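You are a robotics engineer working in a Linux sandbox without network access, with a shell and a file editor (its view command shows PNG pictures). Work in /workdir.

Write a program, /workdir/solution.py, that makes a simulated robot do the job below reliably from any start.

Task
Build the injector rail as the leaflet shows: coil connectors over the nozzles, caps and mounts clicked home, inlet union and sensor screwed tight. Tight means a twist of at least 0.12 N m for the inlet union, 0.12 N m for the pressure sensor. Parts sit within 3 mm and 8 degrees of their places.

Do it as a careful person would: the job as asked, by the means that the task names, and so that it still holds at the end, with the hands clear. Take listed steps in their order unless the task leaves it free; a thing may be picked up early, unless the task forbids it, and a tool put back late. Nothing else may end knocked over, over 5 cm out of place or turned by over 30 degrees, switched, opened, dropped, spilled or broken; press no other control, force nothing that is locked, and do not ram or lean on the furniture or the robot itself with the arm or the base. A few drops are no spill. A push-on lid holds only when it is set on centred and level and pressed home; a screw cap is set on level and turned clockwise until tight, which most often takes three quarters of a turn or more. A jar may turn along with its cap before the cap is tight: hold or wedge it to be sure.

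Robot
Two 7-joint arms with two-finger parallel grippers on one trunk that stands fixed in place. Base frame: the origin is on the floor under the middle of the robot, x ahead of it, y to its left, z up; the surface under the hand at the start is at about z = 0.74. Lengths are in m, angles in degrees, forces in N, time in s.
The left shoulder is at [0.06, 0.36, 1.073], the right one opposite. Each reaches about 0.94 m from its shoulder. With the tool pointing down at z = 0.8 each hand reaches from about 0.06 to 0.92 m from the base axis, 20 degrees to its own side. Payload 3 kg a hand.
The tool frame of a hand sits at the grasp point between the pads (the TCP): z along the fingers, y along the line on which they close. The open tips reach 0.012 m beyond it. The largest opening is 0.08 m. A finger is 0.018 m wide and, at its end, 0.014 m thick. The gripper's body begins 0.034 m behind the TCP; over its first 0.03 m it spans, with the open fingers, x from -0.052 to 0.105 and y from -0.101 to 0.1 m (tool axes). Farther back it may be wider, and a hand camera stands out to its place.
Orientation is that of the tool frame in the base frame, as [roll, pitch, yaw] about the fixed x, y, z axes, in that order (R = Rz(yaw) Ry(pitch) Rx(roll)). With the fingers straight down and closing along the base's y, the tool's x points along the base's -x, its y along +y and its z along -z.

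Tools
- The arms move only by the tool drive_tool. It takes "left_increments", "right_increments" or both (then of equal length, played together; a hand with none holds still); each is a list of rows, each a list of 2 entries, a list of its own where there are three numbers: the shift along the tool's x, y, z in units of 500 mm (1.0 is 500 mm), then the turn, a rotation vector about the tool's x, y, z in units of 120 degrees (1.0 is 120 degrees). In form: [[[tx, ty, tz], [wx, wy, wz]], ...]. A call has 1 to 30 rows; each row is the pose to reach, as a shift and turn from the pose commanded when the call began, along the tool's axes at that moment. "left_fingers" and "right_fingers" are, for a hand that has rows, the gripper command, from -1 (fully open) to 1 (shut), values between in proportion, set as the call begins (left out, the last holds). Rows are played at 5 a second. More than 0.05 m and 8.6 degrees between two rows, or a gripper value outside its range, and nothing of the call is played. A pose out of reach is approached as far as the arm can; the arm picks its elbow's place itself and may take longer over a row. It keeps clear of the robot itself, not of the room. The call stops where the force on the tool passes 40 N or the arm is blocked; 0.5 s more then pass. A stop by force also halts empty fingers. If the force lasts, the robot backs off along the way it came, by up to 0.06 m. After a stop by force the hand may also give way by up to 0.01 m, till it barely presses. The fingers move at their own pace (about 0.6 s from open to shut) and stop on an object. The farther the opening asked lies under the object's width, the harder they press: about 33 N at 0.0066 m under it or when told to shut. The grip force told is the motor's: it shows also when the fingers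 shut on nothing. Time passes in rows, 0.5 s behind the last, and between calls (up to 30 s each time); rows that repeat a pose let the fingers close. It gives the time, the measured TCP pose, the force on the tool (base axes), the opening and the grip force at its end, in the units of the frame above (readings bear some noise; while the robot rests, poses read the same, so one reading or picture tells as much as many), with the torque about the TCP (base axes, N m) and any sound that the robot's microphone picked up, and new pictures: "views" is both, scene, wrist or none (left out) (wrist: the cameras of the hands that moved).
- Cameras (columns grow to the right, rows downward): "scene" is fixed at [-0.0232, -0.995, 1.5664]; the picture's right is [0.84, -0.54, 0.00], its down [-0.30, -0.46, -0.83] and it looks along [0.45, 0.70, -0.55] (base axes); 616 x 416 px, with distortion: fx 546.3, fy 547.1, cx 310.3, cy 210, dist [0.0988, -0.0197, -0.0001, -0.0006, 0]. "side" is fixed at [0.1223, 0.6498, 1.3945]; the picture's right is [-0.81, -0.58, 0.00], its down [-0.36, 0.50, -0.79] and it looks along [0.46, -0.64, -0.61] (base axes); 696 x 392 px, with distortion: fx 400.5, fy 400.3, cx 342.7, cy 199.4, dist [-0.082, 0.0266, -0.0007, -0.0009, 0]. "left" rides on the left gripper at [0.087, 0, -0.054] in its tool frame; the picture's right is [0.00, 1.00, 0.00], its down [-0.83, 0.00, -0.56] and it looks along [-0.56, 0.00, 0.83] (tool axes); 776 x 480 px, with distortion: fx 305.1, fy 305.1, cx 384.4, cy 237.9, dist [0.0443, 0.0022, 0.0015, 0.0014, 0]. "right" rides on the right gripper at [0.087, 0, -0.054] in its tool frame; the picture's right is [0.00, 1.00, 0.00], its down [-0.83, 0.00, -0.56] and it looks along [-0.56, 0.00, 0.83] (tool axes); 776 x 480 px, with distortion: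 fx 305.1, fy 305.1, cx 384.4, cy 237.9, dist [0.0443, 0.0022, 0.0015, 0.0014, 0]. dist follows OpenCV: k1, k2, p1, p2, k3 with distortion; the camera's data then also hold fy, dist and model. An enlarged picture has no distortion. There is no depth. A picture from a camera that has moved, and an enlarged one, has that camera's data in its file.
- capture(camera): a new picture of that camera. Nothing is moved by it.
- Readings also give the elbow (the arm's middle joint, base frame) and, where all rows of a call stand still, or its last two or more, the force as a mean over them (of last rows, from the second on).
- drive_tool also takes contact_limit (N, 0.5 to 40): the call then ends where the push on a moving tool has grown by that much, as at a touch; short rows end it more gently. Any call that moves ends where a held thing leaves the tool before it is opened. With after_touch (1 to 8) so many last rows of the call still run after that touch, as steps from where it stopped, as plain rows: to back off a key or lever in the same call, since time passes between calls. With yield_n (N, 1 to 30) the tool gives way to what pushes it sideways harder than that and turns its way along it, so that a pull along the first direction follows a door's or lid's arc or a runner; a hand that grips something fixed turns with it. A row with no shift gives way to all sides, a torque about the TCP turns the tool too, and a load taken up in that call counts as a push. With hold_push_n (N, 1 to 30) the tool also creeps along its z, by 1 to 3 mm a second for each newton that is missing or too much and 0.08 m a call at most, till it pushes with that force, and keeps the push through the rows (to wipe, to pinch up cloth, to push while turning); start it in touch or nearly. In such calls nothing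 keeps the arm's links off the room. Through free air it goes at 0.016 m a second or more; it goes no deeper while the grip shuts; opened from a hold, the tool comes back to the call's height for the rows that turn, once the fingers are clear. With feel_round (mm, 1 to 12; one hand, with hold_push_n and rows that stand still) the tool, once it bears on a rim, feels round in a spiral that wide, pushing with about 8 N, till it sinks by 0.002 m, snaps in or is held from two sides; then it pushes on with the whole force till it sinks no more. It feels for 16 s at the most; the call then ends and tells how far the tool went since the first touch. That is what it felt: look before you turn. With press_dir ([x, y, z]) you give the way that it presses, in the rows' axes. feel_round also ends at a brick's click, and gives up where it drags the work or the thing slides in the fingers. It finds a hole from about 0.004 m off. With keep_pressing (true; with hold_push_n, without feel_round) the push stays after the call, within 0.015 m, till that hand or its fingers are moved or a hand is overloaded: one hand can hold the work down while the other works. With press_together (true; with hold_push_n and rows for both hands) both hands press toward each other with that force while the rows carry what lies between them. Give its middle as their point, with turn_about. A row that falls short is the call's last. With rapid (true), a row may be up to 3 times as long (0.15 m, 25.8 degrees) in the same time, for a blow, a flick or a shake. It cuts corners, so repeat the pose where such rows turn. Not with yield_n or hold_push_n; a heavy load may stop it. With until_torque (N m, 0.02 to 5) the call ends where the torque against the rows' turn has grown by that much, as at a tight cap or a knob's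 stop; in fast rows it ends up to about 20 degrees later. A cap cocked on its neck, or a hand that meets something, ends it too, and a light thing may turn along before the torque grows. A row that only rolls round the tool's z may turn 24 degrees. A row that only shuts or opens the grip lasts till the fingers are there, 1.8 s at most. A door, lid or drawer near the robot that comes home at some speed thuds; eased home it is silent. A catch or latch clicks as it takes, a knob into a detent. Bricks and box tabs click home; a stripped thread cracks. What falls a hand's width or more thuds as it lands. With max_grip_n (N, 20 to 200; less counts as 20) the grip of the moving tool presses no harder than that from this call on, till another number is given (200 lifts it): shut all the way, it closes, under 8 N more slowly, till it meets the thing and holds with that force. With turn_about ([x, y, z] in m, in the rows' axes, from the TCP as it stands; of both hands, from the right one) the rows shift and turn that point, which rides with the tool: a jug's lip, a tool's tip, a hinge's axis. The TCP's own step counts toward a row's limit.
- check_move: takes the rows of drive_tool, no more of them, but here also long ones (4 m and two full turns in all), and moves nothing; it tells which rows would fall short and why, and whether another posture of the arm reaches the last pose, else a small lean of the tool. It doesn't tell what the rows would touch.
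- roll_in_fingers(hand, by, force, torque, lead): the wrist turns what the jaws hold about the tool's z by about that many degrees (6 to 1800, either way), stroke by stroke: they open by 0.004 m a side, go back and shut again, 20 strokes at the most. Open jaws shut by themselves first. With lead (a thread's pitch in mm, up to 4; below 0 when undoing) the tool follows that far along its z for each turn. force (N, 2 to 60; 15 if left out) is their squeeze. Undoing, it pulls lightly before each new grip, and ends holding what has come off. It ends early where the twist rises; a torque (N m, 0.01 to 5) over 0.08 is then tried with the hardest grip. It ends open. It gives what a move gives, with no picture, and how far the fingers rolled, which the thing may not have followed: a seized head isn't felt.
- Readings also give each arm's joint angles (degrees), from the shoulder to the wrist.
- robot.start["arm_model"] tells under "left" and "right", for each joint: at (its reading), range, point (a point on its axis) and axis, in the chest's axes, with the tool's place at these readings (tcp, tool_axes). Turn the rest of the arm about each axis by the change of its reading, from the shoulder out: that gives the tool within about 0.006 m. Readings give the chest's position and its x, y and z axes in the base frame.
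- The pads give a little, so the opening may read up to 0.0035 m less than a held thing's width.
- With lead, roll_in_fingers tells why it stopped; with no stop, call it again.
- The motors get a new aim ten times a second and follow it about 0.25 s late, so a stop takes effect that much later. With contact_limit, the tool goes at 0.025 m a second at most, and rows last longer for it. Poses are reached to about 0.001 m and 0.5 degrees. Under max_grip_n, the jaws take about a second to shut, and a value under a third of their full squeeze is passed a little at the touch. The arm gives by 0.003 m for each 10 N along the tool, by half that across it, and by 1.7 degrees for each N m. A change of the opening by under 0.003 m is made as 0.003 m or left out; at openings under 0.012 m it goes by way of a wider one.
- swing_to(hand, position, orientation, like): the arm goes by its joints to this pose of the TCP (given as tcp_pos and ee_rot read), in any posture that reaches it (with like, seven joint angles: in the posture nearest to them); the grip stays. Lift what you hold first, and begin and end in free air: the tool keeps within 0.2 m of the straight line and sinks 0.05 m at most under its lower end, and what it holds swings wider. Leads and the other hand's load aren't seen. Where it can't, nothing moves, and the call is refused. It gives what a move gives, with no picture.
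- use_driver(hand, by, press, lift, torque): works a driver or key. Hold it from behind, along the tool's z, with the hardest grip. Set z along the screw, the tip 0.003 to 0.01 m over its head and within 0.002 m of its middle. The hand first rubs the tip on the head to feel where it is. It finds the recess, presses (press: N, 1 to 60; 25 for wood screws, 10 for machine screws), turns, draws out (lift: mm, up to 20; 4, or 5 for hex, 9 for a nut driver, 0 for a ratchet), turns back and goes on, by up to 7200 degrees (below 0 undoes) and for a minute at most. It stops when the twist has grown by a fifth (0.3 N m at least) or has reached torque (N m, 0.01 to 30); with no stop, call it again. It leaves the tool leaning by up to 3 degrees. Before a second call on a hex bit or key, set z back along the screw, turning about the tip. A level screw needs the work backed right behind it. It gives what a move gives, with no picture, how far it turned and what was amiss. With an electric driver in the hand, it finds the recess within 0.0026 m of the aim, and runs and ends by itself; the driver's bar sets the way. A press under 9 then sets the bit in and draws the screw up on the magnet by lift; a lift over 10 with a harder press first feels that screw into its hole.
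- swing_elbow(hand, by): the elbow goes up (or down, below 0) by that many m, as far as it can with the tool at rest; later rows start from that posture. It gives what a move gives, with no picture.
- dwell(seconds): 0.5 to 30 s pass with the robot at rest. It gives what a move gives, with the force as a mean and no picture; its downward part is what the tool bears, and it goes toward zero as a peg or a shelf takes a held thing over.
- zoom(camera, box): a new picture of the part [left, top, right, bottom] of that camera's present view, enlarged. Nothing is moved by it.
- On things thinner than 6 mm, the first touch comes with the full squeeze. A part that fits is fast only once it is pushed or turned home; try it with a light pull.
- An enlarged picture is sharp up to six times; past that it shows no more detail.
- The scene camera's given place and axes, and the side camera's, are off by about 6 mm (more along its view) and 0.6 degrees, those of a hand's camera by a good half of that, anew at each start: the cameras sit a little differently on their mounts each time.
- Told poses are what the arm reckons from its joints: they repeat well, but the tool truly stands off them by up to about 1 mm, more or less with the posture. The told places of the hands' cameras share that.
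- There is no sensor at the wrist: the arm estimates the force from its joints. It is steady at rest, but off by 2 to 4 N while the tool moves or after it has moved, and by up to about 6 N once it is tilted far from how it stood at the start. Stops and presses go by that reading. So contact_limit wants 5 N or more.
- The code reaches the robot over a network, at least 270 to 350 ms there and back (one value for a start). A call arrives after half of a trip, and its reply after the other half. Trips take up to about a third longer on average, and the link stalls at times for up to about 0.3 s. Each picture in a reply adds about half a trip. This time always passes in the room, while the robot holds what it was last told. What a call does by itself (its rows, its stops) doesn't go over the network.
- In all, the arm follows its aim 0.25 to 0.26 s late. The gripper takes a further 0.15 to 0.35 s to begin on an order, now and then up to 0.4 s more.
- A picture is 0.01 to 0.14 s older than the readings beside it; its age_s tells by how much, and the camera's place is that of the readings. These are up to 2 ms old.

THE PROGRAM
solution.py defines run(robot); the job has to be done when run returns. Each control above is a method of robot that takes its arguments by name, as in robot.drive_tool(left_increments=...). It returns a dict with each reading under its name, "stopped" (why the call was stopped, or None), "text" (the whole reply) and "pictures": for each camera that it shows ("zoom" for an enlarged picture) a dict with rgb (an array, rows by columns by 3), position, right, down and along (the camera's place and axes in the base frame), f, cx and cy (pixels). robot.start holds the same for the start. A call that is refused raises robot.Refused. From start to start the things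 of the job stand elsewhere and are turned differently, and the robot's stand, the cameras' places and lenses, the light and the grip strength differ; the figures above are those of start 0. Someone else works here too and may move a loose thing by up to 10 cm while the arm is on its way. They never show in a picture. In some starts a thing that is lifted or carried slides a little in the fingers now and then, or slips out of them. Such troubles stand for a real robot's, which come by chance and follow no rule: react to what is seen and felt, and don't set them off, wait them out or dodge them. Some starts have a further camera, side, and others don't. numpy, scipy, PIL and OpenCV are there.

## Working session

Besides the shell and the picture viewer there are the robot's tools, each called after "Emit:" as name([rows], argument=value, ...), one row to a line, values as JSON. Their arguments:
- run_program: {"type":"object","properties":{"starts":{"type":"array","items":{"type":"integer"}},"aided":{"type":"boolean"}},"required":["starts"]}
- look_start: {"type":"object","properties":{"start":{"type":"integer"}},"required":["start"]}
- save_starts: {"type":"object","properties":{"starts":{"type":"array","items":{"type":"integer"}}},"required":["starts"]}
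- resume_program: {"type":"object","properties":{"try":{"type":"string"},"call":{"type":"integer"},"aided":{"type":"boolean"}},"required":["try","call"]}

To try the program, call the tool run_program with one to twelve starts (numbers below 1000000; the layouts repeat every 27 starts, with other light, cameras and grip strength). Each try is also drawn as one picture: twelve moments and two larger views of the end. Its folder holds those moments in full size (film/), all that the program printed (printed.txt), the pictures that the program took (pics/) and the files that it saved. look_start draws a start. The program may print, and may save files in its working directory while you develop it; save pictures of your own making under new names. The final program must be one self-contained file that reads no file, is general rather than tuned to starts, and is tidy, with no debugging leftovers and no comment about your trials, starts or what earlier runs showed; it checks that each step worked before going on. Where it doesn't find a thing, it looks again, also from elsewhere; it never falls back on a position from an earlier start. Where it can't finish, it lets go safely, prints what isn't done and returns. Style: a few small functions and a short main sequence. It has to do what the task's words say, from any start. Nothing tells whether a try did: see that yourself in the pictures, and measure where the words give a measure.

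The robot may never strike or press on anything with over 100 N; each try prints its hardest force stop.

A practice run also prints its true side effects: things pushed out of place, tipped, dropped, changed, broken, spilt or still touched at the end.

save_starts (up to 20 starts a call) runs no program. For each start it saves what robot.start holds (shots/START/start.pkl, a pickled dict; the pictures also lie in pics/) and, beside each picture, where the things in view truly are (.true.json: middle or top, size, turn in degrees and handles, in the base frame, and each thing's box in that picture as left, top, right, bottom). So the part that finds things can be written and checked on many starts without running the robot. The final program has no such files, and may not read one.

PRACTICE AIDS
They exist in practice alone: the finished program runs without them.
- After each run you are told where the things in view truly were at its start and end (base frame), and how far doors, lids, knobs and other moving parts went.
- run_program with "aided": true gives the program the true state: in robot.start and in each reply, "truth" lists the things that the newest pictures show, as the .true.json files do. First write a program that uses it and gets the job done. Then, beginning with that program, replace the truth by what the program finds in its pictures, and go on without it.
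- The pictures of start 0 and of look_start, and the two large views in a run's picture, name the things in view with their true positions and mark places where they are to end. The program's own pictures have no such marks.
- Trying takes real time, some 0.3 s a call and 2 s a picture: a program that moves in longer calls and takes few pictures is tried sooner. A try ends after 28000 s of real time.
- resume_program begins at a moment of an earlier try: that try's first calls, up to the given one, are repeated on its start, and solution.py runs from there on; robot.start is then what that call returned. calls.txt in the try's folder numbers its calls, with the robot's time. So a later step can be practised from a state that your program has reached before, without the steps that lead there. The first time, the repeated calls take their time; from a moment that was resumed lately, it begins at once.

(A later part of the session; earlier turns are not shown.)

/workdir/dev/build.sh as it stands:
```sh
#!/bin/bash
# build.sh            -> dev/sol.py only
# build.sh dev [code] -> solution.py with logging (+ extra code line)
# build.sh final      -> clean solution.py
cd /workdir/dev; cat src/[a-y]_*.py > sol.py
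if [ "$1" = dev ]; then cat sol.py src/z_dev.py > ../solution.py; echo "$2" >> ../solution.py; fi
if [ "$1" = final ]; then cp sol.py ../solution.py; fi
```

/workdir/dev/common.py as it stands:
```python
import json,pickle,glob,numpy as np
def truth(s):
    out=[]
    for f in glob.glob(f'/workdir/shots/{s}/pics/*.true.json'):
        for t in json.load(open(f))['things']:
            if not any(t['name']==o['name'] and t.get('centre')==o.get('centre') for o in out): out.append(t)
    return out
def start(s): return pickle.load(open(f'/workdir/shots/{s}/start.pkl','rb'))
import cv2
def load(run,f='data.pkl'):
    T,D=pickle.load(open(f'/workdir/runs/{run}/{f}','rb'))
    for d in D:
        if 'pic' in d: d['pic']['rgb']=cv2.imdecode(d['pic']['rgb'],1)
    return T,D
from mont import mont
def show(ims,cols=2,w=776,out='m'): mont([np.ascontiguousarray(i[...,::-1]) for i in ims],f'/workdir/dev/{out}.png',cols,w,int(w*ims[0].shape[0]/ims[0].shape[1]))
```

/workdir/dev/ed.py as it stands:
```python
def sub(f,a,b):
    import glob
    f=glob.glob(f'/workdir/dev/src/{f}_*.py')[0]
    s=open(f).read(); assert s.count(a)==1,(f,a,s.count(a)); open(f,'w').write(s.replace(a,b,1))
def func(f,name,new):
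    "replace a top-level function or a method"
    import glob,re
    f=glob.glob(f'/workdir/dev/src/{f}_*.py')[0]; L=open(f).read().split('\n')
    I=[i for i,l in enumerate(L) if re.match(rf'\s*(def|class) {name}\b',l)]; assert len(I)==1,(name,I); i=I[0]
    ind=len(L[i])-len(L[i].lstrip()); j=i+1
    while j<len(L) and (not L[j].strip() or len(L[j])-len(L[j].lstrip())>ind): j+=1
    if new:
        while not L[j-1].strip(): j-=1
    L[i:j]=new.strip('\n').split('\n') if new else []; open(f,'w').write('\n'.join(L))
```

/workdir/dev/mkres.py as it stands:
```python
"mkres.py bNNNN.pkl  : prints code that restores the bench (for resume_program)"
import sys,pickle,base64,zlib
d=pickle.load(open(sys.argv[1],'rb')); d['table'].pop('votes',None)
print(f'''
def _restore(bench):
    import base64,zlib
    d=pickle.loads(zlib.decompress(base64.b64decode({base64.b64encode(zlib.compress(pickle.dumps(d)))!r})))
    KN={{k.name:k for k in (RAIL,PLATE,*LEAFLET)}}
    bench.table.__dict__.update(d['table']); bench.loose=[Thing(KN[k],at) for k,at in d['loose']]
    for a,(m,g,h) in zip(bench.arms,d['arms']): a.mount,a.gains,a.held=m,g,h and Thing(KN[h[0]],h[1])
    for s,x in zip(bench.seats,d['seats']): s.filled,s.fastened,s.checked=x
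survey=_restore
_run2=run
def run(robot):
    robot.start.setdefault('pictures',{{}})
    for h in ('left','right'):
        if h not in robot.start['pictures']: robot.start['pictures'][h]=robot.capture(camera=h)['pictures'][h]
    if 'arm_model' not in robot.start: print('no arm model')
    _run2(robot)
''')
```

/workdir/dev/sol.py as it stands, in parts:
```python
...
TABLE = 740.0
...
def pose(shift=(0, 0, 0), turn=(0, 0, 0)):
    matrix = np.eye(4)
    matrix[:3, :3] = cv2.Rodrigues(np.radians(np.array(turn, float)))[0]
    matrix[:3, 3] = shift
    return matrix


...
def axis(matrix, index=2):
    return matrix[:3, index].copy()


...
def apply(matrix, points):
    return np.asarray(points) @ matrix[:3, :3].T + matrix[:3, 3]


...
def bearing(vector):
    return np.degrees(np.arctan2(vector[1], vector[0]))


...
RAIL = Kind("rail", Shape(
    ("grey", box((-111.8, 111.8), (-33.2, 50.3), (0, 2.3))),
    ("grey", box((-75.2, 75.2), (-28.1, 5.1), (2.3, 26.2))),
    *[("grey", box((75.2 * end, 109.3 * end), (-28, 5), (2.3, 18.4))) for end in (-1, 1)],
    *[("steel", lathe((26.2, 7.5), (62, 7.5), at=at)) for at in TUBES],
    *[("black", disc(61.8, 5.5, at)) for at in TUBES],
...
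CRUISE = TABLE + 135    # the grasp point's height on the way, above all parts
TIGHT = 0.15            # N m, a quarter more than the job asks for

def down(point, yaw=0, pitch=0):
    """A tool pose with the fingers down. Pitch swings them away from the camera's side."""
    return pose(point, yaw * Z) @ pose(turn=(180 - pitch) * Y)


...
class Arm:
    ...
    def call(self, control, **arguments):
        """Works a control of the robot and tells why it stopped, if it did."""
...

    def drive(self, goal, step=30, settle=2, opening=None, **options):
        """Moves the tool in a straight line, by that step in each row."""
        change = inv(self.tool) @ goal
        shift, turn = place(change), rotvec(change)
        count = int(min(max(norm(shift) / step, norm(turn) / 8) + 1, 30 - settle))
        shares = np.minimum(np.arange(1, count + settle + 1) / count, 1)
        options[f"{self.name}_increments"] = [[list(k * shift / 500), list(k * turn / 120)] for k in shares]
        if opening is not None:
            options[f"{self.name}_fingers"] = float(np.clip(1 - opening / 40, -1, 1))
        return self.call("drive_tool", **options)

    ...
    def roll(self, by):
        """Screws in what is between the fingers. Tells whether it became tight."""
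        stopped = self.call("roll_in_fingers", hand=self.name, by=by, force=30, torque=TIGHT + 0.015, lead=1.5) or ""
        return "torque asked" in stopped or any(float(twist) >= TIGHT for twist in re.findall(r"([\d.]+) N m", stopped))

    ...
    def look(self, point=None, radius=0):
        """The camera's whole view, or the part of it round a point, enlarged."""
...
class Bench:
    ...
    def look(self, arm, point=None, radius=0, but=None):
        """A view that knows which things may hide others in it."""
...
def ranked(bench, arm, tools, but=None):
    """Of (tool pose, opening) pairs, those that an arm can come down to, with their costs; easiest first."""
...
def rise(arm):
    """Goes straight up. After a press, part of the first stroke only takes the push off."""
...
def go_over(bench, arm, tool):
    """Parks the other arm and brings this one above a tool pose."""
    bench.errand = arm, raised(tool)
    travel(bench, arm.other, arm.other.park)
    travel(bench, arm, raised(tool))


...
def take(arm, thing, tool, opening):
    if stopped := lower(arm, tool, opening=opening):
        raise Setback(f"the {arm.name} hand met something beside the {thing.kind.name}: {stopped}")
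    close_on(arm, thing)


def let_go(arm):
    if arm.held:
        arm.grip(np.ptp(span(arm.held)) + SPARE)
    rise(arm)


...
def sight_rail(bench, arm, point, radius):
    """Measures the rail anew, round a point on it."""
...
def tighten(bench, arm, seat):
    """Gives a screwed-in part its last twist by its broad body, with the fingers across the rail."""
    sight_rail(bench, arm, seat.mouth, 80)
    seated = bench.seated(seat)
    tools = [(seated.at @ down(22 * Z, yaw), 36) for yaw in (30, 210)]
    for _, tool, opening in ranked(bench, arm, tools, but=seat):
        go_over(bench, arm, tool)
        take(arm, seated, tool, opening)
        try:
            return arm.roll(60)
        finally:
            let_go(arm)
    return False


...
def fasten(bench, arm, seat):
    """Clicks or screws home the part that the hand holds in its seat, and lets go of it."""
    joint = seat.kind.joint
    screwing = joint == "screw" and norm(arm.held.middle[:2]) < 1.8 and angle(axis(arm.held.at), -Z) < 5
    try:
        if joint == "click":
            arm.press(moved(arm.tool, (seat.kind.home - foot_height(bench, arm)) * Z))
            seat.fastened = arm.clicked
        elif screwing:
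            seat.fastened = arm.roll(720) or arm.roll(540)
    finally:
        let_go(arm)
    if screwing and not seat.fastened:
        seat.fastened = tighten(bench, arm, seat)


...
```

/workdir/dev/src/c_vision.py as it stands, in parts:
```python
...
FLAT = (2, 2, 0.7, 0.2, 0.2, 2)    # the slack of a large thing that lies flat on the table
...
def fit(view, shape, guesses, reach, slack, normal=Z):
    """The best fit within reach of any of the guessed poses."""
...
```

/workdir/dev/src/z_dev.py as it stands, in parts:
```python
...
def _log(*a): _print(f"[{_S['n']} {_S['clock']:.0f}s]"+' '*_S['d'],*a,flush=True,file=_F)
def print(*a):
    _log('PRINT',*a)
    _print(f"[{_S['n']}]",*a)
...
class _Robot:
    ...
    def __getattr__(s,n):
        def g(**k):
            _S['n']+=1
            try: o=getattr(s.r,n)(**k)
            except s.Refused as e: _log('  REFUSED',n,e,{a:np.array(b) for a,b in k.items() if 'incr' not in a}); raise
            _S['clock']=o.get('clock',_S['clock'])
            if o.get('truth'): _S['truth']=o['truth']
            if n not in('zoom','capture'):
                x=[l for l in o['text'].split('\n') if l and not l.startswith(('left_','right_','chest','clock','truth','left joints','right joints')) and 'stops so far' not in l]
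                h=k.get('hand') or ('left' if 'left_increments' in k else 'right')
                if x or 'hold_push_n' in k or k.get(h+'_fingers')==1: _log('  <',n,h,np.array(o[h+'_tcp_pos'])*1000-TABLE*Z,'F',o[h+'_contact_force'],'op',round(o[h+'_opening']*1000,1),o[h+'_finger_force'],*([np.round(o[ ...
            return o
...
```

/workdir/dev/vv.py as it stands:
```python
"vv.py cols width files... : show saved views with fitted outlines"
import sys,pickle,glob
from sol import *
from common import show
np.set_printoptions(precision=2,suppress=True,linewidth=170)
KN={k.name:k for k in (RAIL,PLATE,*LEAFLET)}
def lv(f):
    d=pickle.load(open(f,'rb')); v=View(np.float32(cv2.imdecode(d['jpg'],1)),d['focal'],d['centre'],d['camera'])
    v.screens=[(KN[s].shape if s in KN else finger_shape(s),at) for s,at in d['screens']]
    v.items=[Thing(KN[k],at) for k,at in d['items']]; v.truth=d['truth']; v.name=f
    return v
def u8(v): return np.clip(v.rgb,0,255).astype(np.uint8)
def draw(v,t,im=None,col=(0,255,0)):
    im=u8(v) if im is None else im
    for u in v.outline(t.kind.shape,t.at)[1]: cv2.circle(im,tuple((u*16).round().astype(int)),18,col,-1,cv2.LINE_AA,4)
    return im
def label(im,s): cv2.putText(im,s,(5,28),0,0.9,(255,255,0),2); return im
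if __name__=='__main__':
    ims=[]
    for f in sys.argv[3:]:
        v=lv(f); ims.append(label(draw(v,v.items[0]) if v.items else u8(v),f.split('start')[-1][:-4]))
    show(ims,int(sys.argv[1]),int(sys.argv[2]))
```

```bash
cd /workdir/dev; L(){ ./lg 026_start$1 $2 $3 "missing|SCAN" | head -${4:-14} | cut -c1-${5:-175}; echo; }; grep -h roll_in ../runs/026_*/log.txt | sed 's/.*\] \[.fingers rolled/ /; s/the twist at the wrist rose to the//' | tr '\n' ' ' | sed "s/ : 720.0', 'strokes: 5'\]/|/g; s/strokes//g; s/stopped//g" | tr -d "':]" | tr -s ' '; echo; L 319 164 177; grep -h -B2 "passed its" ../runs/026_start318/log.txt | tr -s ' ' | cut -c1-230; L 314 96 102; L 314 112 123; L 318 67 75 6; L 322 106 114 6; L 323 85 93 6
```

```text
| 402.0, 6, torque asked for | 347.0, 4, torque asked for | 345.0, 5, torque asked for | 335.0, 5, torque asked for | 340.0, 4, torque asked for | 340.0, 4, torque asked for | 353.0, 4, torque asked for | 340.0, 4, torque asked for | 345.0, 5, torque asked for | 350.0, 5, torque asked for | 341.0, 4, torque asked for | 351.0, 5, torque asked for | 330.0, 4, torque asked for | 340.0, 4, torque asked for | 392.0, 4, torque asked for | 540.0, 7 12.0, 2, torque asked for | 335.0, 5, torque asked for | 356.0, 4, torque asked for | 340.0, 4, torque asked for | 348.0, 4, torque asked for | 347.0, 4, torque asked for | 356.0, 4, torque asked for | 341.0, 4, torque asked for 
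[164 455s] fit check_grip 0.66 [-0. -0. 0.] [ 0. 0.1 -0.1]
[165 455s] fit sight_rail 0.56 [-0.3 1.1 0.3] [ 0.3 0.4 -0. ]
[167 462s] < drive_tool right [ 659. -198.4 59.1] F [-0.2, -0.1, 1.0] op 11.3 26.8 ['stopped in row 8 (right hand): touch']
[167 462s] depth 1.7 xy [-95.5 -11.5]
[167 462s] FASTEN right inlet union(-96, -11.5)
[168 502s] < roll_in_fingers right [ 656.2 -199.9 56.6] F [-1.3, -0.2, -2.4] op 19.5 0.1 [ 29. 37. -14. 111. 17. 34. 44.] ['fingers rolled: 720.0', 'strokes: 5']
[169 539s] < roll_in_fingers right [ 654.3 -201.1 55.1] F [-2.0, -0.4, -0.2] op 19.1 0.1 [ 22. 36. -7. 112. 9. 33. 33.] ['fingers rolled: 392.0', 'strokes: 4', 'stopped: the t
[171 542s] INSPECT inlet union(-96, -11.5)
[173 547s] fit sight_rail 0.29 [ 34.2 -11.8 -0.2] [-0.1 -0.1 -4.6]
[173 547s] PRINT Setback: the rail is not where it was.
[173 547s] LOOK_ROUND inlet union
[174 547s] INSPECT inlet union(-96, -11.5)
[176 578s] fit sight_rail 0.64 [ 0.5 -0.2 0.9] [ 0.3 -0. 0.2]
[177 578s] presence inlet union 0.48

[224 638s] < drive_tool left [507.6 38.4 92.1] F [0.3, 0.6, 0.1] op 9.1 32.1 ['stopped in row 8 (left hand): touch']
[224 638s] depth 0.9 xy [-50.6 -11.2]
[225 646s] < drive_tool left [512.6 37.8 75.5] F [0.2, 1.8, 1.2] op 9.1 31.3 ['the left tool went since the first touch: [0.004, -0.001, 0.0]', 'stopped in row 3 (left hand): the force on the tool passed its limit at 40 N (the rea
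--
[391 1039s] FASTEN left cap(-17, -11.5)
[391 1039s] depth 5.7 xy [-17.5 -11.2]
[392 1043s] < drive_tool left [479.7 36.1 67.4] F [-0.7, 1.5, 2.1] op 20.9 31.7 ['heard: snap', 'stopped in row 17 (left hand): the force on the tool passed its limit at 53 N (the readings are from after the stop); the commanded p
--
[431 1142s] FASTEN left cap(51, -11.5)
[431 1142s] depth 5.7 xy [ 50.6 -11.8]
[432 1146s] < drive_tool left [412.8 30.8 67.4] F [-1.5, 0.4, 1.7] op 21.1 32.1 ['heard: snap', 'stopped in row 14 (left hand): the force on the tool passed its limit at 41 N (the readings are from after the stop); the commanded p
[96 277s] identify [ 776. -323.1 9.7] -> rubber mount@[ 774.9 -325.4 9.4] t90 h30 1.01 [(0.73, 'rubber mount'), (0.41, 'rubber mount')]
[99 287s] < drive_tool right [ 770.3 -324.9 15.1] F [-0.7, 1.2, 0.7] op 26.4 31.1 []
[100 289s] PRINT Setback: the right hand did not get hold of the rubber mount.
[100 289s] LOOK_ROUND rubber mount
[102 291s] PICK rubber mount@[ 774.9 -325.4 9.4] t90 h30 right [ 770.6 -327.9 16.6] y30 p25 46.50

[113 323s] PICK rubber mount@[550.6 40.1 9.7] t90 h-0 left [550.7 51.8 14.1] y-90 p0 29.98
[116 329s] identify [550.6 40.1 9.7] -> rubber mount@[547.4 40.6 9.9] t90 h-0 1.02 [(0.76, 'rubber mount'), (0.49, 'rubber mount')]
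[119 340s] < drive_tool left [547.1 52.1 13.6] F [-0.1, 0.3, 1.9] op 0.0 21.7 []
[120 342s] PRINT Setback: the left hand did not get hold of the rubber mount.
[120 342s] LOOK_ROUND rubber mount
[123 344s] identify [546.2 -37.8 12. ] -> rubber mount@[546.9 -39.2 10.4] t90 h12 0.96 [(0.76, 'rubber mount'), (0.52, 'cap')]
[123 344s] PICK rubber mount@[546.9 -39.2 10.4] t90 h12 right [551.1 -36.8 16.5] y26 p12 46.89

[67 137s] identify [478.7 -91.2 9.7] -> rubber mount@[476.2 -92.4 9.6] t90 h120 1.05 [(0.76, 'rubber mount'), (0.5, 'rubber mount')]
[70 147s] < drive_tool right [465.9 -98.7 14.2] F [0.7, 0.5, -0.9] op 0.0 24.9 []
[71 149s] PRINT Setback: the right hand did not get hold of the rubber mount.
[71 149s] LOOK_ROUND rubber mount
[74 151s] identify [416.3 -82.2 12. ] -> rubber mount@[424.6 -78.1 9.7] t90 h109 1.07 [(0.75, 'rubber mount'), (0.53, 'cap')]
[74 151s] PICK rubber mount@[ 616.9 -329.6 9.7] t90 h-68 right [ 627.8 -325.2 14.2] y-158 p0 30.00

[106 232s] identify [ 755.8 -192. 9.9] -> rubber mount@[ 754.6 -193.4 9.9] t90 h-141 1.0 [(0.73, 'rubber mount'), (0.38, 'rubber mount')]
[109 242s] < drive_tool right [ 751.1 -196.8 15.6] F [-1.2, 1.6, 0.8] op 0.0 34.3 []
[110 244s] PRINT Setback: the right hand did not get hold of the rubber mount.
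[110 244s] LOOK_ROUND rubber mount
[113 246s] identify [ 668.9 -179.7 12. ] -> rubber mount@[ 656.5 -175.2 9.7] t90 h-96 0.96 [(0.64, 'rubber mount'), (0.52, 'plunger')]
[113 246s] PICK rubber mount@[ 656.5 -175.2 9.7] t90 h-96 right [ 668.1 -176.5 14.3] y174 p0 30.00

[85 164s] identify [484.6 -79.4 9.7] -> rubber mount@[483.6 -80.1 9.9] t90 h94 1.01 [(0.75, 'rubber mount'), (0.45, 'rubber mount')]
[88 175s] < drive_tool right [471.5 -81.1 14.1] F [-0.2, 1.1, 1.1] op 0.0 32.0 []
[89 177s] PRINT Setback: the right hand did not get hold of the rubber mount.
[89 177s] LOOK_ROUND rubber mount
[92 179s] identify [419.7 -24.3 12. ] -> rubber mount@[430.1 -30.2 9.9] t90 h71 0.97 [(0.72, 'rubber mount'), (0.56, 'plunger')]
[93 179s] identify [522.6 -65.4 12. ] -> None None [(0.41, 'rubber mount'), (0.4, 'plunger')]
```

```bash
cd /workdir/dev; ls ../runs/026_start319/b01[56]*; cat > /tmp/x.py <<'E'
def complete(bench,seat):
    arm=bench.arms[1]; arm.held=None; seat=bench.seats[2]; seat.filled=True
    rd=arm.read
    def read(r): rd(r); arm.r=r
    arm.read=read
    def say(t): print(t,'M',arm.r['right_moment'][2],'F',arm.r['right_contact_force'],'op',round(arm.opening,1),arm.r['right_finger_force'],f'yaw {bearing(axis(arm.tool,1)):.1f} z {arm.tool[2,3]-TABLE:.1f}',arm.r['stopped'] and arm.r['stopped'][:70],re.findall('heard.*|fingers rolled.*',arm.r['text']))
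    def rail(): sight_rail(bench,arm,seat.mouth,80); print(f'   rail {bearing(axis(bench.rail.at,0)):.1f}')
    def turn(by,rows,**k): return arm.call('drive_tool',right_increments=[[[0,0,0],[0,0,by*min(1,(i+1)/rows)/120]] for i in range(rows+2)],**k)
    rail()
    arm.call("roll_in_fingers",hand=arm.name,by=720,force=30,lead=1.5); say('roll'); rail(); rise(arm)
    seated=bench.seated(seat)
    _,tool,opening=next(ranked(bench,arm,[(seated.at@down(22*Z,yaw),36) for yaw in (30,210)],but=seat))
    go_over(bench,arm,tool)
    for t in (0.04,0.08):
        turn(-10,3); say('back'); turn(10,10,until_torque=t); say(f'air {t}')
    take(arm,seated,tool,opening); say('shut'); rail()
    for t in (0.15,0.2,0.25,0.35):
        turn(0,3,hold_push_n=12); say('push')
        turn(20,20,hold_push_n=12,until_torque=t); say(f'ut {t}'); rail()
        turn(-1,1); say('relax')
    turn(15,15,hold_push_n=20); say('max'); rail()
    let_go(arm); rail()
    raise _Stop
E
./build.sh dev "$(python mkres.py $(ls ../runs/026_start319/b01[56]* | tail -1); cat /tmp/x.py)"
```

```text
../runs/026_start319/b0158.pkl
```

Emit:
resume_program(try="026_start319", call=168)

```text
start 319: the program ran to its end; ended at 544 s after 5 calls; force stops 0; side effects: none; picture: runs/027_start319/film.png
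truly, at the start (base frame, m): rail body middle [0.638, -0.104, 0.771], turned 95.0 degrees; plunger middle [0.487, -0.003, 0.757], turned 64.0 degrees; injector coil middle [0.627, 0.149, 0.754], turned -21.0 degrees; plunger middle [0.579, -0.495, 0.757], turned 107.0 degrees; injector coil middle [0.659, 0.338, 0.754], turned 107.0 degrees; plunger middle [0.468, -0.255, 0.757], turned -43.0 degrees; injector coil middle [0.519, 0.127, 0.754], turned -94.0 degrees; plunger middle [0.422, -0.163, 0.757], turned 57.0 degrees; injector coil middle [0.601, 0.283, 0.754], turned -65.0 degrees; rubber mount middle [0.436, -0.307, 0.75], turned -57.0 degrees; rubber mount middle [0.394, -0.403, 0.75], turned 139.0 degrees; inlet union middle [0.51, -0.166, 0.749], turned -164.0 degrees; pressure sensor middle [0.747, -0.042, 0.751], turned -105.0 degrees; coil cap middle [0.538, 0.028, 0.748], turned -99.0 degrees; coil cap middle [0.717, 0.145, 0.748], turned -107.0 degrees; coil cap middle [0.706, 0.093, 0.748], turned 8.0 degrees
truly, at the end (base frame, m): rail body middle [0.673, -0.107, 0.771], turned 74.0 degrees; plunger middle [0.487, -0.003, 0.757], turned 64.0 degrees; injector coil middle [0.627, 0.149, 0.754], turned -21.0 degrees; plunger middle [0.579, -0.495, 0.757], turned 107.0 degrees; injector coil middle [0.659, 0.338, 0.754], turned 107.0 degrees; plunger middle [0.468, -0.255, 0.757], turned -43.0 degrees; injector coil middle [0.519, 0.127, 0.754], turned -94.0 degrees; plunger middle [0.422, -0.163, 0.757], turned 57.0 degrees; injector coil middle [0.601, 0.283, 0.754], turned -65.0 degrees; rubber mount middle [0.622, -0.156, 0.763], turned -179.0 degrees; rubber mount middle [0.657, -0.037, 0.763], turned -33.0 degrees; inlet union middle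 [0.658, -0.202, 0.781], turned 30.0 degrees; pressure sensor middle [0.747, -0.042, 0.751], turned -105.0 degrees; coil cap middle [0.538, 0.028, 0.748], turned -99.0 degrees; coil cap middle [0.717, 0.145, 0.748], turned -107.0 degrees; coil cap middle [0.706, 0.093, 0.748], turned 8.0 degrees
[1] Stopped: the rail is not where it was. Not done: inlet union, pressure sensor, plunger, plunger, plunger, plunger, coil, coil, coil, coil, cap, cap, cap, cap
[3] END real 433 cpu 2
```

```bash
cd /workdir/dev; python - <<'E'
s=open('/tmp/x.py').read()
s=s.replace('''    def rail(): sight_rail(bench,arm,seat.mouth,80); print(f'   rail {bearing(axis(bench.rail.at,0)):.1f}')''','''    def rail():
        r=bench.rail; piv=apply(r.at,seat.mouth); v=bench.look(arm,but=r)
        s,r.at=fit(v,RAIL.shape,[pose(piv,t*Z)@pose(-piv)@r.at for t in range(-30,6,2)],12,FLAT); print(f'   rail {s:.2f} {bearing(axis(r.at,0)):.1f}',r.at[2,3]-TABLE,axis(r.at)*57)''')
s=s.replace('''    arm.call("roll_in_fingers",hand=arm.name,by=720,''','''    for i in range(4): arm.call("roll_in_fingers",hand=arm.name,by=180,force=30,lead=1.5); say('roll'); rail()
    arm.call("roll_in_fingers",hand=arm.name,by=720,''')
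open('/tmp/x.py','w').write(s)
E
./build.sh dev "$(python mkres.py $(ls ../runs/026_start319/b01[56]* | tail -1); cat /tmp/x.py)"; python vv.py 2 776 ../runs/026_start319/v0164_check_grip.pkl ../runs/026_start319/v0165_sight_rail.pkl ../runs/027_start319/v0001_sight_rail.pkl ../runs/026_start319/v0173_sight_rail.pkl
```

```text
(no output)
```

Emit:
resume_program(try="026_start319", call=167)

```text
start 319: the program ran to its end; ended at 664 s after 45 calls; force stops 0; side effects: none; picture: runs/028_start319/film.png
truly, at the start (base frame, m): rail body middle [0.638, -0.104, 0.771], turned 95.0 degrees; plunger middle [0.487, -0.003, 0.757], turned 64.0 degrees; injector coil middle [0.627, 0.149, 0.754], turned -21.0 degrees; plunger middle [0.579, -0.495, 0.757], turned 107.0 degrees; injector coil middle [0.659, 0.338, 0.754], turned 107.0 degrees; plunger middle [0.468, -0.255, 0.757], turned -43.0 degrees; injector coil middle [0.519, 0.127, 0.754], turned -94.0 degrees; plunger middle [0.422, -0.163, 0.757], turned 57.0 degrees; injector coil middle [0.601, 0.283, 0.754], turned -65.0 degrees; rubber mount middle [0.436, -0.307, 0.75], turned -57.0 degrees; rubber mount middle [0.394, -0.403, 0.75], turned 139.0 degrees; inlet union middle [0.51, -0.166, 0.749], turned -164.0 degrees; pressure sensor middle [0.747, -0.042, 0.751], turned -105.0 degrees; coil cap middle [0.538, 0.028, 0.748], turned -99.0 degrees; coil cap middle [0.717, 0.145, 0.748], turned -107.0 degrees; coil cap middle [0.706, 0.093, 0.748], turned 8.0 degrees
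truly, at the end (base frame, m): rail body middle [0.656, -0.103, 0.771], turned 87.0 degrees; plunger middle [0.487, -0.003, 0.757], turned 64.0 degrees; injector coil middle [0.627, 0.149, 0.754], turned -21.0 degrees; plunger middle [0.579, -0.495, 0.757], turned 107.0 degrees; injector coil middle [0.659, 0.338, 0.754], turned 107.0 degrees; plunger middle [0.468, -0.255, 0.757], turned -43.0 degrees; injector coil middle [0.519, 0.127, 0.754], turned -94.0 degrees; plunger middle [0.422, -0.163, 0.757], turned 57.0 degrees; injector coil middle [0.601, 0.283, 0.754], turned -65.0 degrees; rubber mount middle [0.617, -0.162, 0.763], turned -166.0 degrees; rubber mount middle [0.624, -0.039, 0.763], turned -20.0 degrees; inlet union middle [0.661, -0.199, 0.781], turned 38.0 degrees; pressure sensor middle [0.747, -0.042, 0.751], turned -105.0 degrees; coil cap middle [0.538, 0.028, 0.748], turned -99.0 degrees; coil cap middle [0.717, 0.145, 0.748], turned -107.0 degrees; coil cap middle [0.706, 0.093, 0.748], turned 8.0 degrees
, or the strokes slip, at about 0.22 N m ['fingers rolled: 18.0']
[9]    rail 0.70 88.1 -0.05682459096101411 [ 0.1  0.1 57. ]
[10] roll M 0.02 F [-0.6, 1.1, 0.0] op 19.1 0.0 yaw 176.5 z 54.7 it turns too hard, or the strokes slip, at about 0.28 N m ['fingers rolled: 9.0']
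[11]    rail 0.69 88.0 0.621920243713248 [-0.   0.1 57. ]
[14] back M 0.04 F [-1.4, 0.7, -1.8] op 19.1 0.2 yaw -142.2 z 135.0 None []
[15] air 0.04 M 0.18 F [-1.1, 0.6, -2.4] op 19.1 0.1 yaw -149.0 z 135.0 stopped in row 9 (right hand): the torque grew by the amount asked; th []
[16] back M 0.12 F [-1.1, 0.5, -1.2] op 19.1 0.1 yaw -139.2 z 135.1 None []
[17] air 0.08 M -0.06 F [0.4, 0.3, -2.0] op 19.1 0.0 yaw -149.1 z 135.0 None []
[20] shut M 0.15 F [-0.9, -0.3, -0.3] op 21.1 27.1 yaw -152.2 z 43.6 None []
[21]    rail 0.61 88.1 0.6296443922608432 [ 0.1 -0.  57. ]
[22] push M 0.06 F [-6.0, -1.9, 12.0] op 21.1 26.7 yaw -152.2 z 43.5 None []
[23] ut 0.15 M 0.12 F [-2.4, 0.4, -0.5] op 19.1 26.9 yaw -168.4 z 41.1 stopped in row 18 (right hand): the torque grew by the amount asked; t []
[24]    rail 0.67 88.4 0.25842749213870775 [ 0.1 -0.1 57. ]
[25] relax M -0.09 F [-1.2, 0.3, -1.4] op 19.1 27.2 yaw -167.6 z 41.1 None []
[26] push M 0.06 F [-6.8, -2.0, 11.2] op 19.1 26.9 yaw -167.4 z 41.1 None []
[27] ut 0.2 M 0.21 F [-2.3, 0.4, -0.3] op 19.1 26.9 yaw -169.4 z 41.1 stopped in row 3 (right hand): the torque grew by the amount asked; th []
[28]    rail 0.66 88.5 0.4941214652039889 [ 0.2 -0.2 57. ]
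[29] relax M -0.19 F [-1.2, 0.3, -0.7] op 19.1 26.7 yaw -168.8 z 41.1 None []
[30] push M -0.14 F [-6.6, -1.1, 12.0] op 19.1 26.9 yaw -168.7 z 41.0 None []
[31] ut 0.25 M -0.02 F [-2.9, 0.5, 1.8] op 19.1 27.1 yaw -169.6 z 41.0 stopped in row 3 (right hand): the torque grew by the amount asked; th []
[32]    rail 0.67 88.5 0.598600723405184 [ 0.1 -0.3 57. ]
[33] relax M -0.23 F [-2.5, 0.5, -0.1] op 19.1 27.5 yaw -169.0 z 41.0 None []
[34] push M -0.14 F [-8.0, -1.3, 12.4] op 19.1 27.3 yaw -168.8 z 41.0 None []
[35] ut 0.35 M 0.17 F [-0.9, 0.4, 0.1] op 19.1 27.3 yaw -169.8 z 40.9 stopped in row 3 (right hand): the torque grew by the amount asked; th []
[36]    rail 0.67 88.4 0.5504865648524628 [ 0.1 -0.3 57. ]
[37] relax M -0.04 F [-2.1, -0.3, -0.3] op 19.1 26.4 yaw -169.1 z 40.9 None []
[38] max M 0.56 F [-5.0, -1.3, 20.0] op 20.7 26.6 yaw 176.9 z 40.4 None []
[39]    rail 0.69 86.5 0.5765212079292041 [ 0.1 -0.3 57. ]
[43]    rail 0.66 86.5 0.6211007211028345 [-0.  -0.3 57. ]
[43] END real 590 cpu 13
```

View /workdir/dev/m.png

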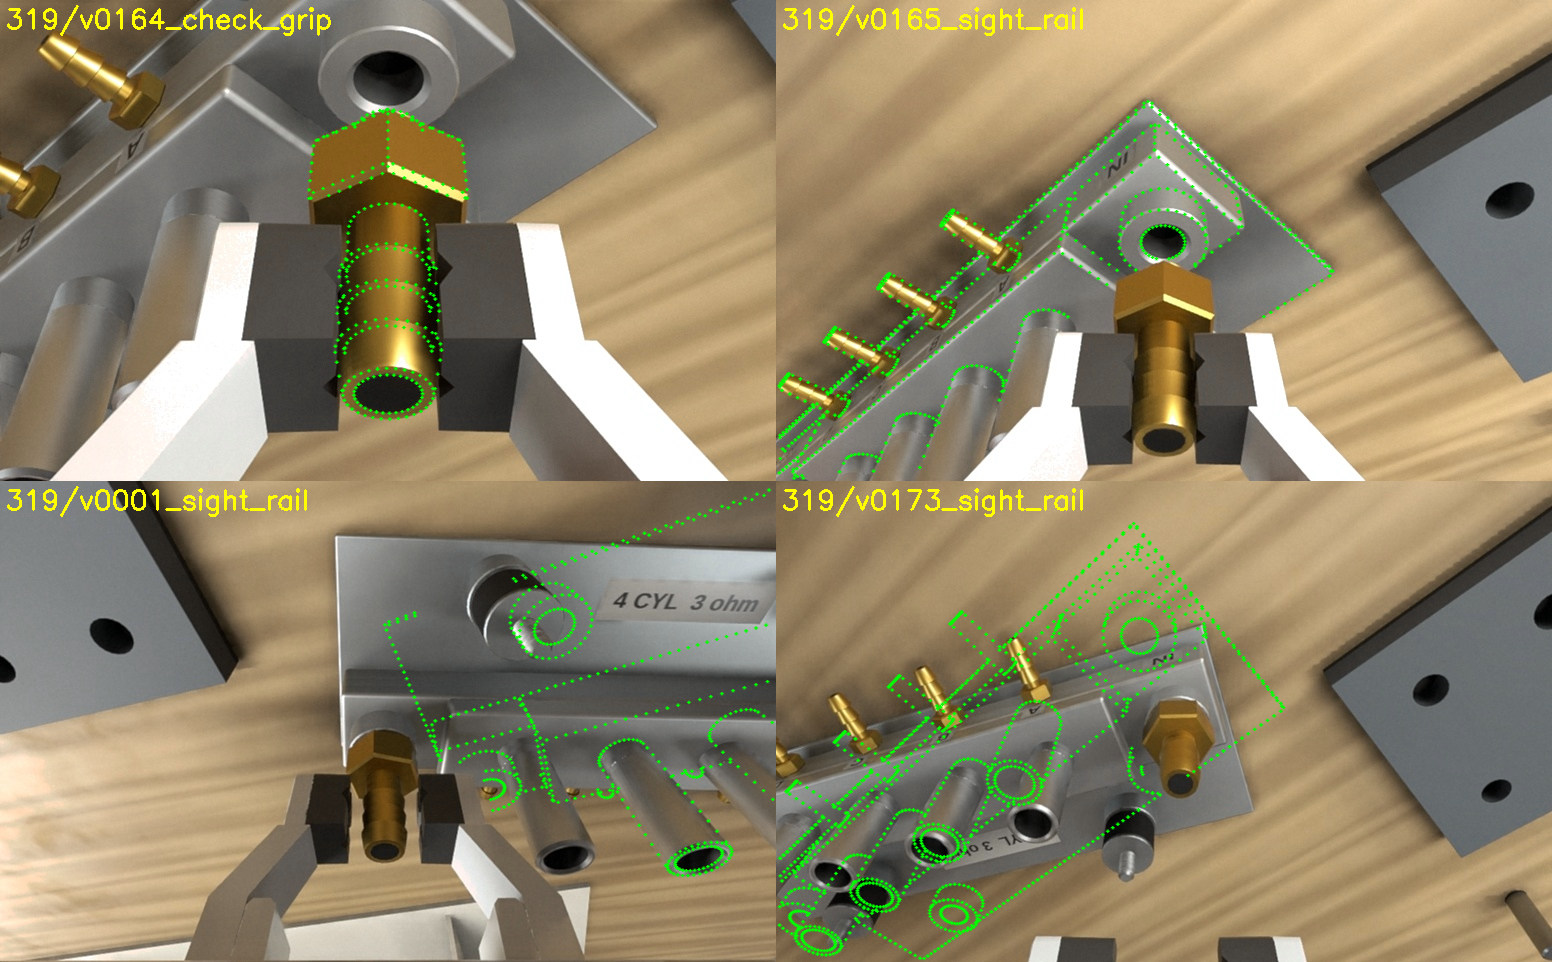

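```bash
cd /workdir/dev; head -11 ../runs/028_start319/printed.txt | cut -c1-200; grep -h -A3 -E "INSPECT +(inlet|pressure)" ../runs/026_*/log.txt | grep sight_rail | sed 's/.*\[//; s/\]//' | awk '{printf "%s ",$3}'
```

```text
[1]    rail 0.68 93.7 -0.2400267735935131 [-0.2  0.1 57. ]
[2] roll M 0.06 F [-1.2, 0.5, -1.7] op 19.5 0.1 yaw -10.6 z 55.4 None ['fingers rolled: 180.0']
[3]    rail 0.68 93.7 -0.09078675988484974 [ 0.   0.1 57. ]
[4] roll M 0.07 F [-0.9, -0.4, -1.5] op 19.1 0.2 yaw 29.1 z 54.8 it turns too hard, or the strokes slip, at about 0.20 N m ['fingers rolled: 141.0']
[5]    rail 0.70 93.4 0.013245035361251212 [-0.   0.1 57. ]
[6] roll M -0.06 F [-0.6, 0.4, -1.9] op 19.1 0.1 yaw 21.8 z 54.8 it turns too hard, or the strokes slip, at about 0.21 N m ['fingers rolled: 8.0']
[7]    rail 0.71 88.2 -0.04904318800004148 [-0.1  0.2 57. ]
[8] roll M 0.15 F [-1.3, -0.1, -1.4] op 19.1 0.0 yaw 4.7 z 54.7 it turns too hard, or the strokes slip, at about 0.22 N m ['fingers rolled: 18.0']
[9]    rail 0.70 88.1 -0.05682459096101411 [ 0.1  0.1 57. ]
[10] roll M 0.02 F [-0.6, 1.1, 0.0] op 19.1 0.0 yaw 176.5 z 54.7 it turns too hard, or the strokes slip, at about 0.28 N m ['fingers rolled: 9.0']
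[11]    rail 0.69 88.0 0.621920243713248 [-0.   0.1 57. ]
-0.5 -0.8 -0.3 -0.7 -3.5 0.4 -1.9 0.2 -2.7 0.3 -0.1 -1.8 0.6 -1.4 -4.6 0.2 -0.1 0.4 -0.1 0.1 -0.3 0.4 0.9 -1.3 
```

```bash
cd /workdir/dev; grep roll ../runs/026_start319/calls.txt; cat > t2.py <<'E'
from ed import *
sub('z',"except s.Refused as e: _log(","except s.Refused as e: _S['n']-=1; _log(")
func('d','roll','''
    def run_down(self):
        """Spins a part down its thread, with a grip so light that it slips before the rail turns along."""
        for by in 720, 540:
            if self.call("roll_in_fingers", hand=self.name, by=by, force=14, lead=1.5):
                break

    def twist(self):
        """Turns a part slowly while pressing it down, so that the rail stays put. Tells whether it is tight."""
        self.drive(self.tool, settle=4, hold_push_n=12)
        stopped = self.drive(self.tool @ pose(turn=27 * Z), pace=1, hold_push_n=12, until_torque=TIGHT)
        return "torque" in (stopped or "")
''')
sub('d','TIGHT = 0.15            # N m, a quarter more than the job asks for','TIGHT = 0.22            # N m; the job asks for 0.12, and the reading is rough')
sub('d','''def drive(self, goal, step=30, settle=2, opening=None, **options):
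        """Moves the tool in a straight line, by that step in each row."""''','''def drive(self, goal, step=30, pace=8, settle=2, opening=None, **options):
        """Moves the tool in a straight line; each row shifts it by step and turns it by pace at most."""''')
sub('d','norm(turn) / 8)','norm(turn) / pace)')
sub('g','return arm.roll(60)','return arm.twist() or arm.twist()')
sub('g','''            seat.fastened = arm.roll(720) or arm.roll(540)''','''            arm.run_down()''')
sub('g','    if screwing and not seat.fastened:','    if screwing:')
E
python t2.py; ./lg 026_start323 476 522 "missing|SCAN|<" | grep -v "None None" | cut -c1-160 | head -40;
```

```text
167 502.2 s roll_in_fingers
168 539.1 s roll_in_fingers
[476 1221s] PRINT Setback: the cap slipped out of the left hand.
[476 1221s] LOOK_ROUND cap
[478 1221s] identify [554.5 97.1 12. ] -> cap@[559.2 98.9 8.5] t0 h-1 0.84 [(0.58, 'cap'), (0.57, 'cap')]
[482 1221s] PICK cap@[546.4 128.1 8.2] t0 h-2 left [546.4 128.1 17.2] y-62 p0 31.96
[484 1235s] identify [546.4 128.1 8.2] -> cap@[545.6 126.9 8.2] t0 h-1 0.82 [(0.62, 'cap'), (0.47, 'cap')]
[488 1248s] INSERT left cap(17, -11.5)
[490 1250s] fit check_grip 0.76 [ 1. 0.1 -0.1] [-0.1 0.4 -0. ]
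[491 1250s] fit sight_rail 0.63 [0.6 0.2 0. ] [ 0. -0.1 -0.3]
[493 1256s] fit check_grip 0.77 [ 0.1 0. -0.1] [-0. 0. 0.]
[494 1256s] fit sight_rail 0.67 [-0.7 -0.2 0.7] [-0.1 -0.2 0.2]
[496 1262s] depth 0.9 xy [ 16.7 -11.7]
[497 1264s] depth 6.9 xy [ 17. -12.]
[497 1264s] FASTEN left cap(17, -11.5)
[497 1264s] depth 6.9 xy [ 17. -12.]
[500 1271s] INSPECT cap(17, -11.5)
[503 1277s] fit sight_rail 0.67 [-0.5 0.5 0.5] [-0.1 0. -0.2]
[504 1277s] presence cap 0.52
[504 1277s] PICK cap@[559.2 98.9 8.5] t0 h-1 right [559.2 98.9 17.5] y89 p-12 32.01
[506 1284s] identify [559.2 98.9 8.5] -> cap@[560.3 101.3 8.4] t0 h-0 0.89 [(0.64, 'cap'), (0.62, 'cap')]
[510 1296s] INSERT right cap(51, -11.5)
[512 1299s] fit check_grip 0.67 [ 1.1 -0. -0.8] [-0.2 0.5 -0.1]
[514 1302s] fit sight_rail 0.69 [ 0.7 -0.4 0.2] [ 0.1 -0.1 0.3]
[516 1307s] fit check_grip 0.67 [ 0.2 0.1 -0.2] [0. 0.1 0. ]
[517 1307s] fit sight_rail 0.66 [-0. 0.1 -0.4] [-0. -0.1 0. ]
[519 1312s] depth -7.1 xy [ 50.4 -12.3]
[520 1329s] depth -6.8 xy [ 50.3 -12.6]
[520 1329s] PRINT Setback: the cap did not go into its seat.
[520 1329s] LOOK_ROUND cap
```

```bash
cd /workdir; wc -l dev/src/*; ls runs | tail -20
```

```text
  178 dev/src/a_geometry.py
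  136 dev/src/b_shapes.py
  298 dev/src/c_vision.py
  222 dev/src/d_arm.py
  197 dev/src/e_bench.py
  246 dev/src/f_plan.py
  415 dev/src/g_steps.py
   86 dev/src/z_dev.py
 1778 total
021_start8
021_start9
022_start8
023_start8
024_start10
025_start10
026_start14
026_start313
026_start314
026_start315
026_start316
026_start317
026_start318
026_start319
026_start320
026_start321
026_start322
026_start323
027_start319
028_start319
```

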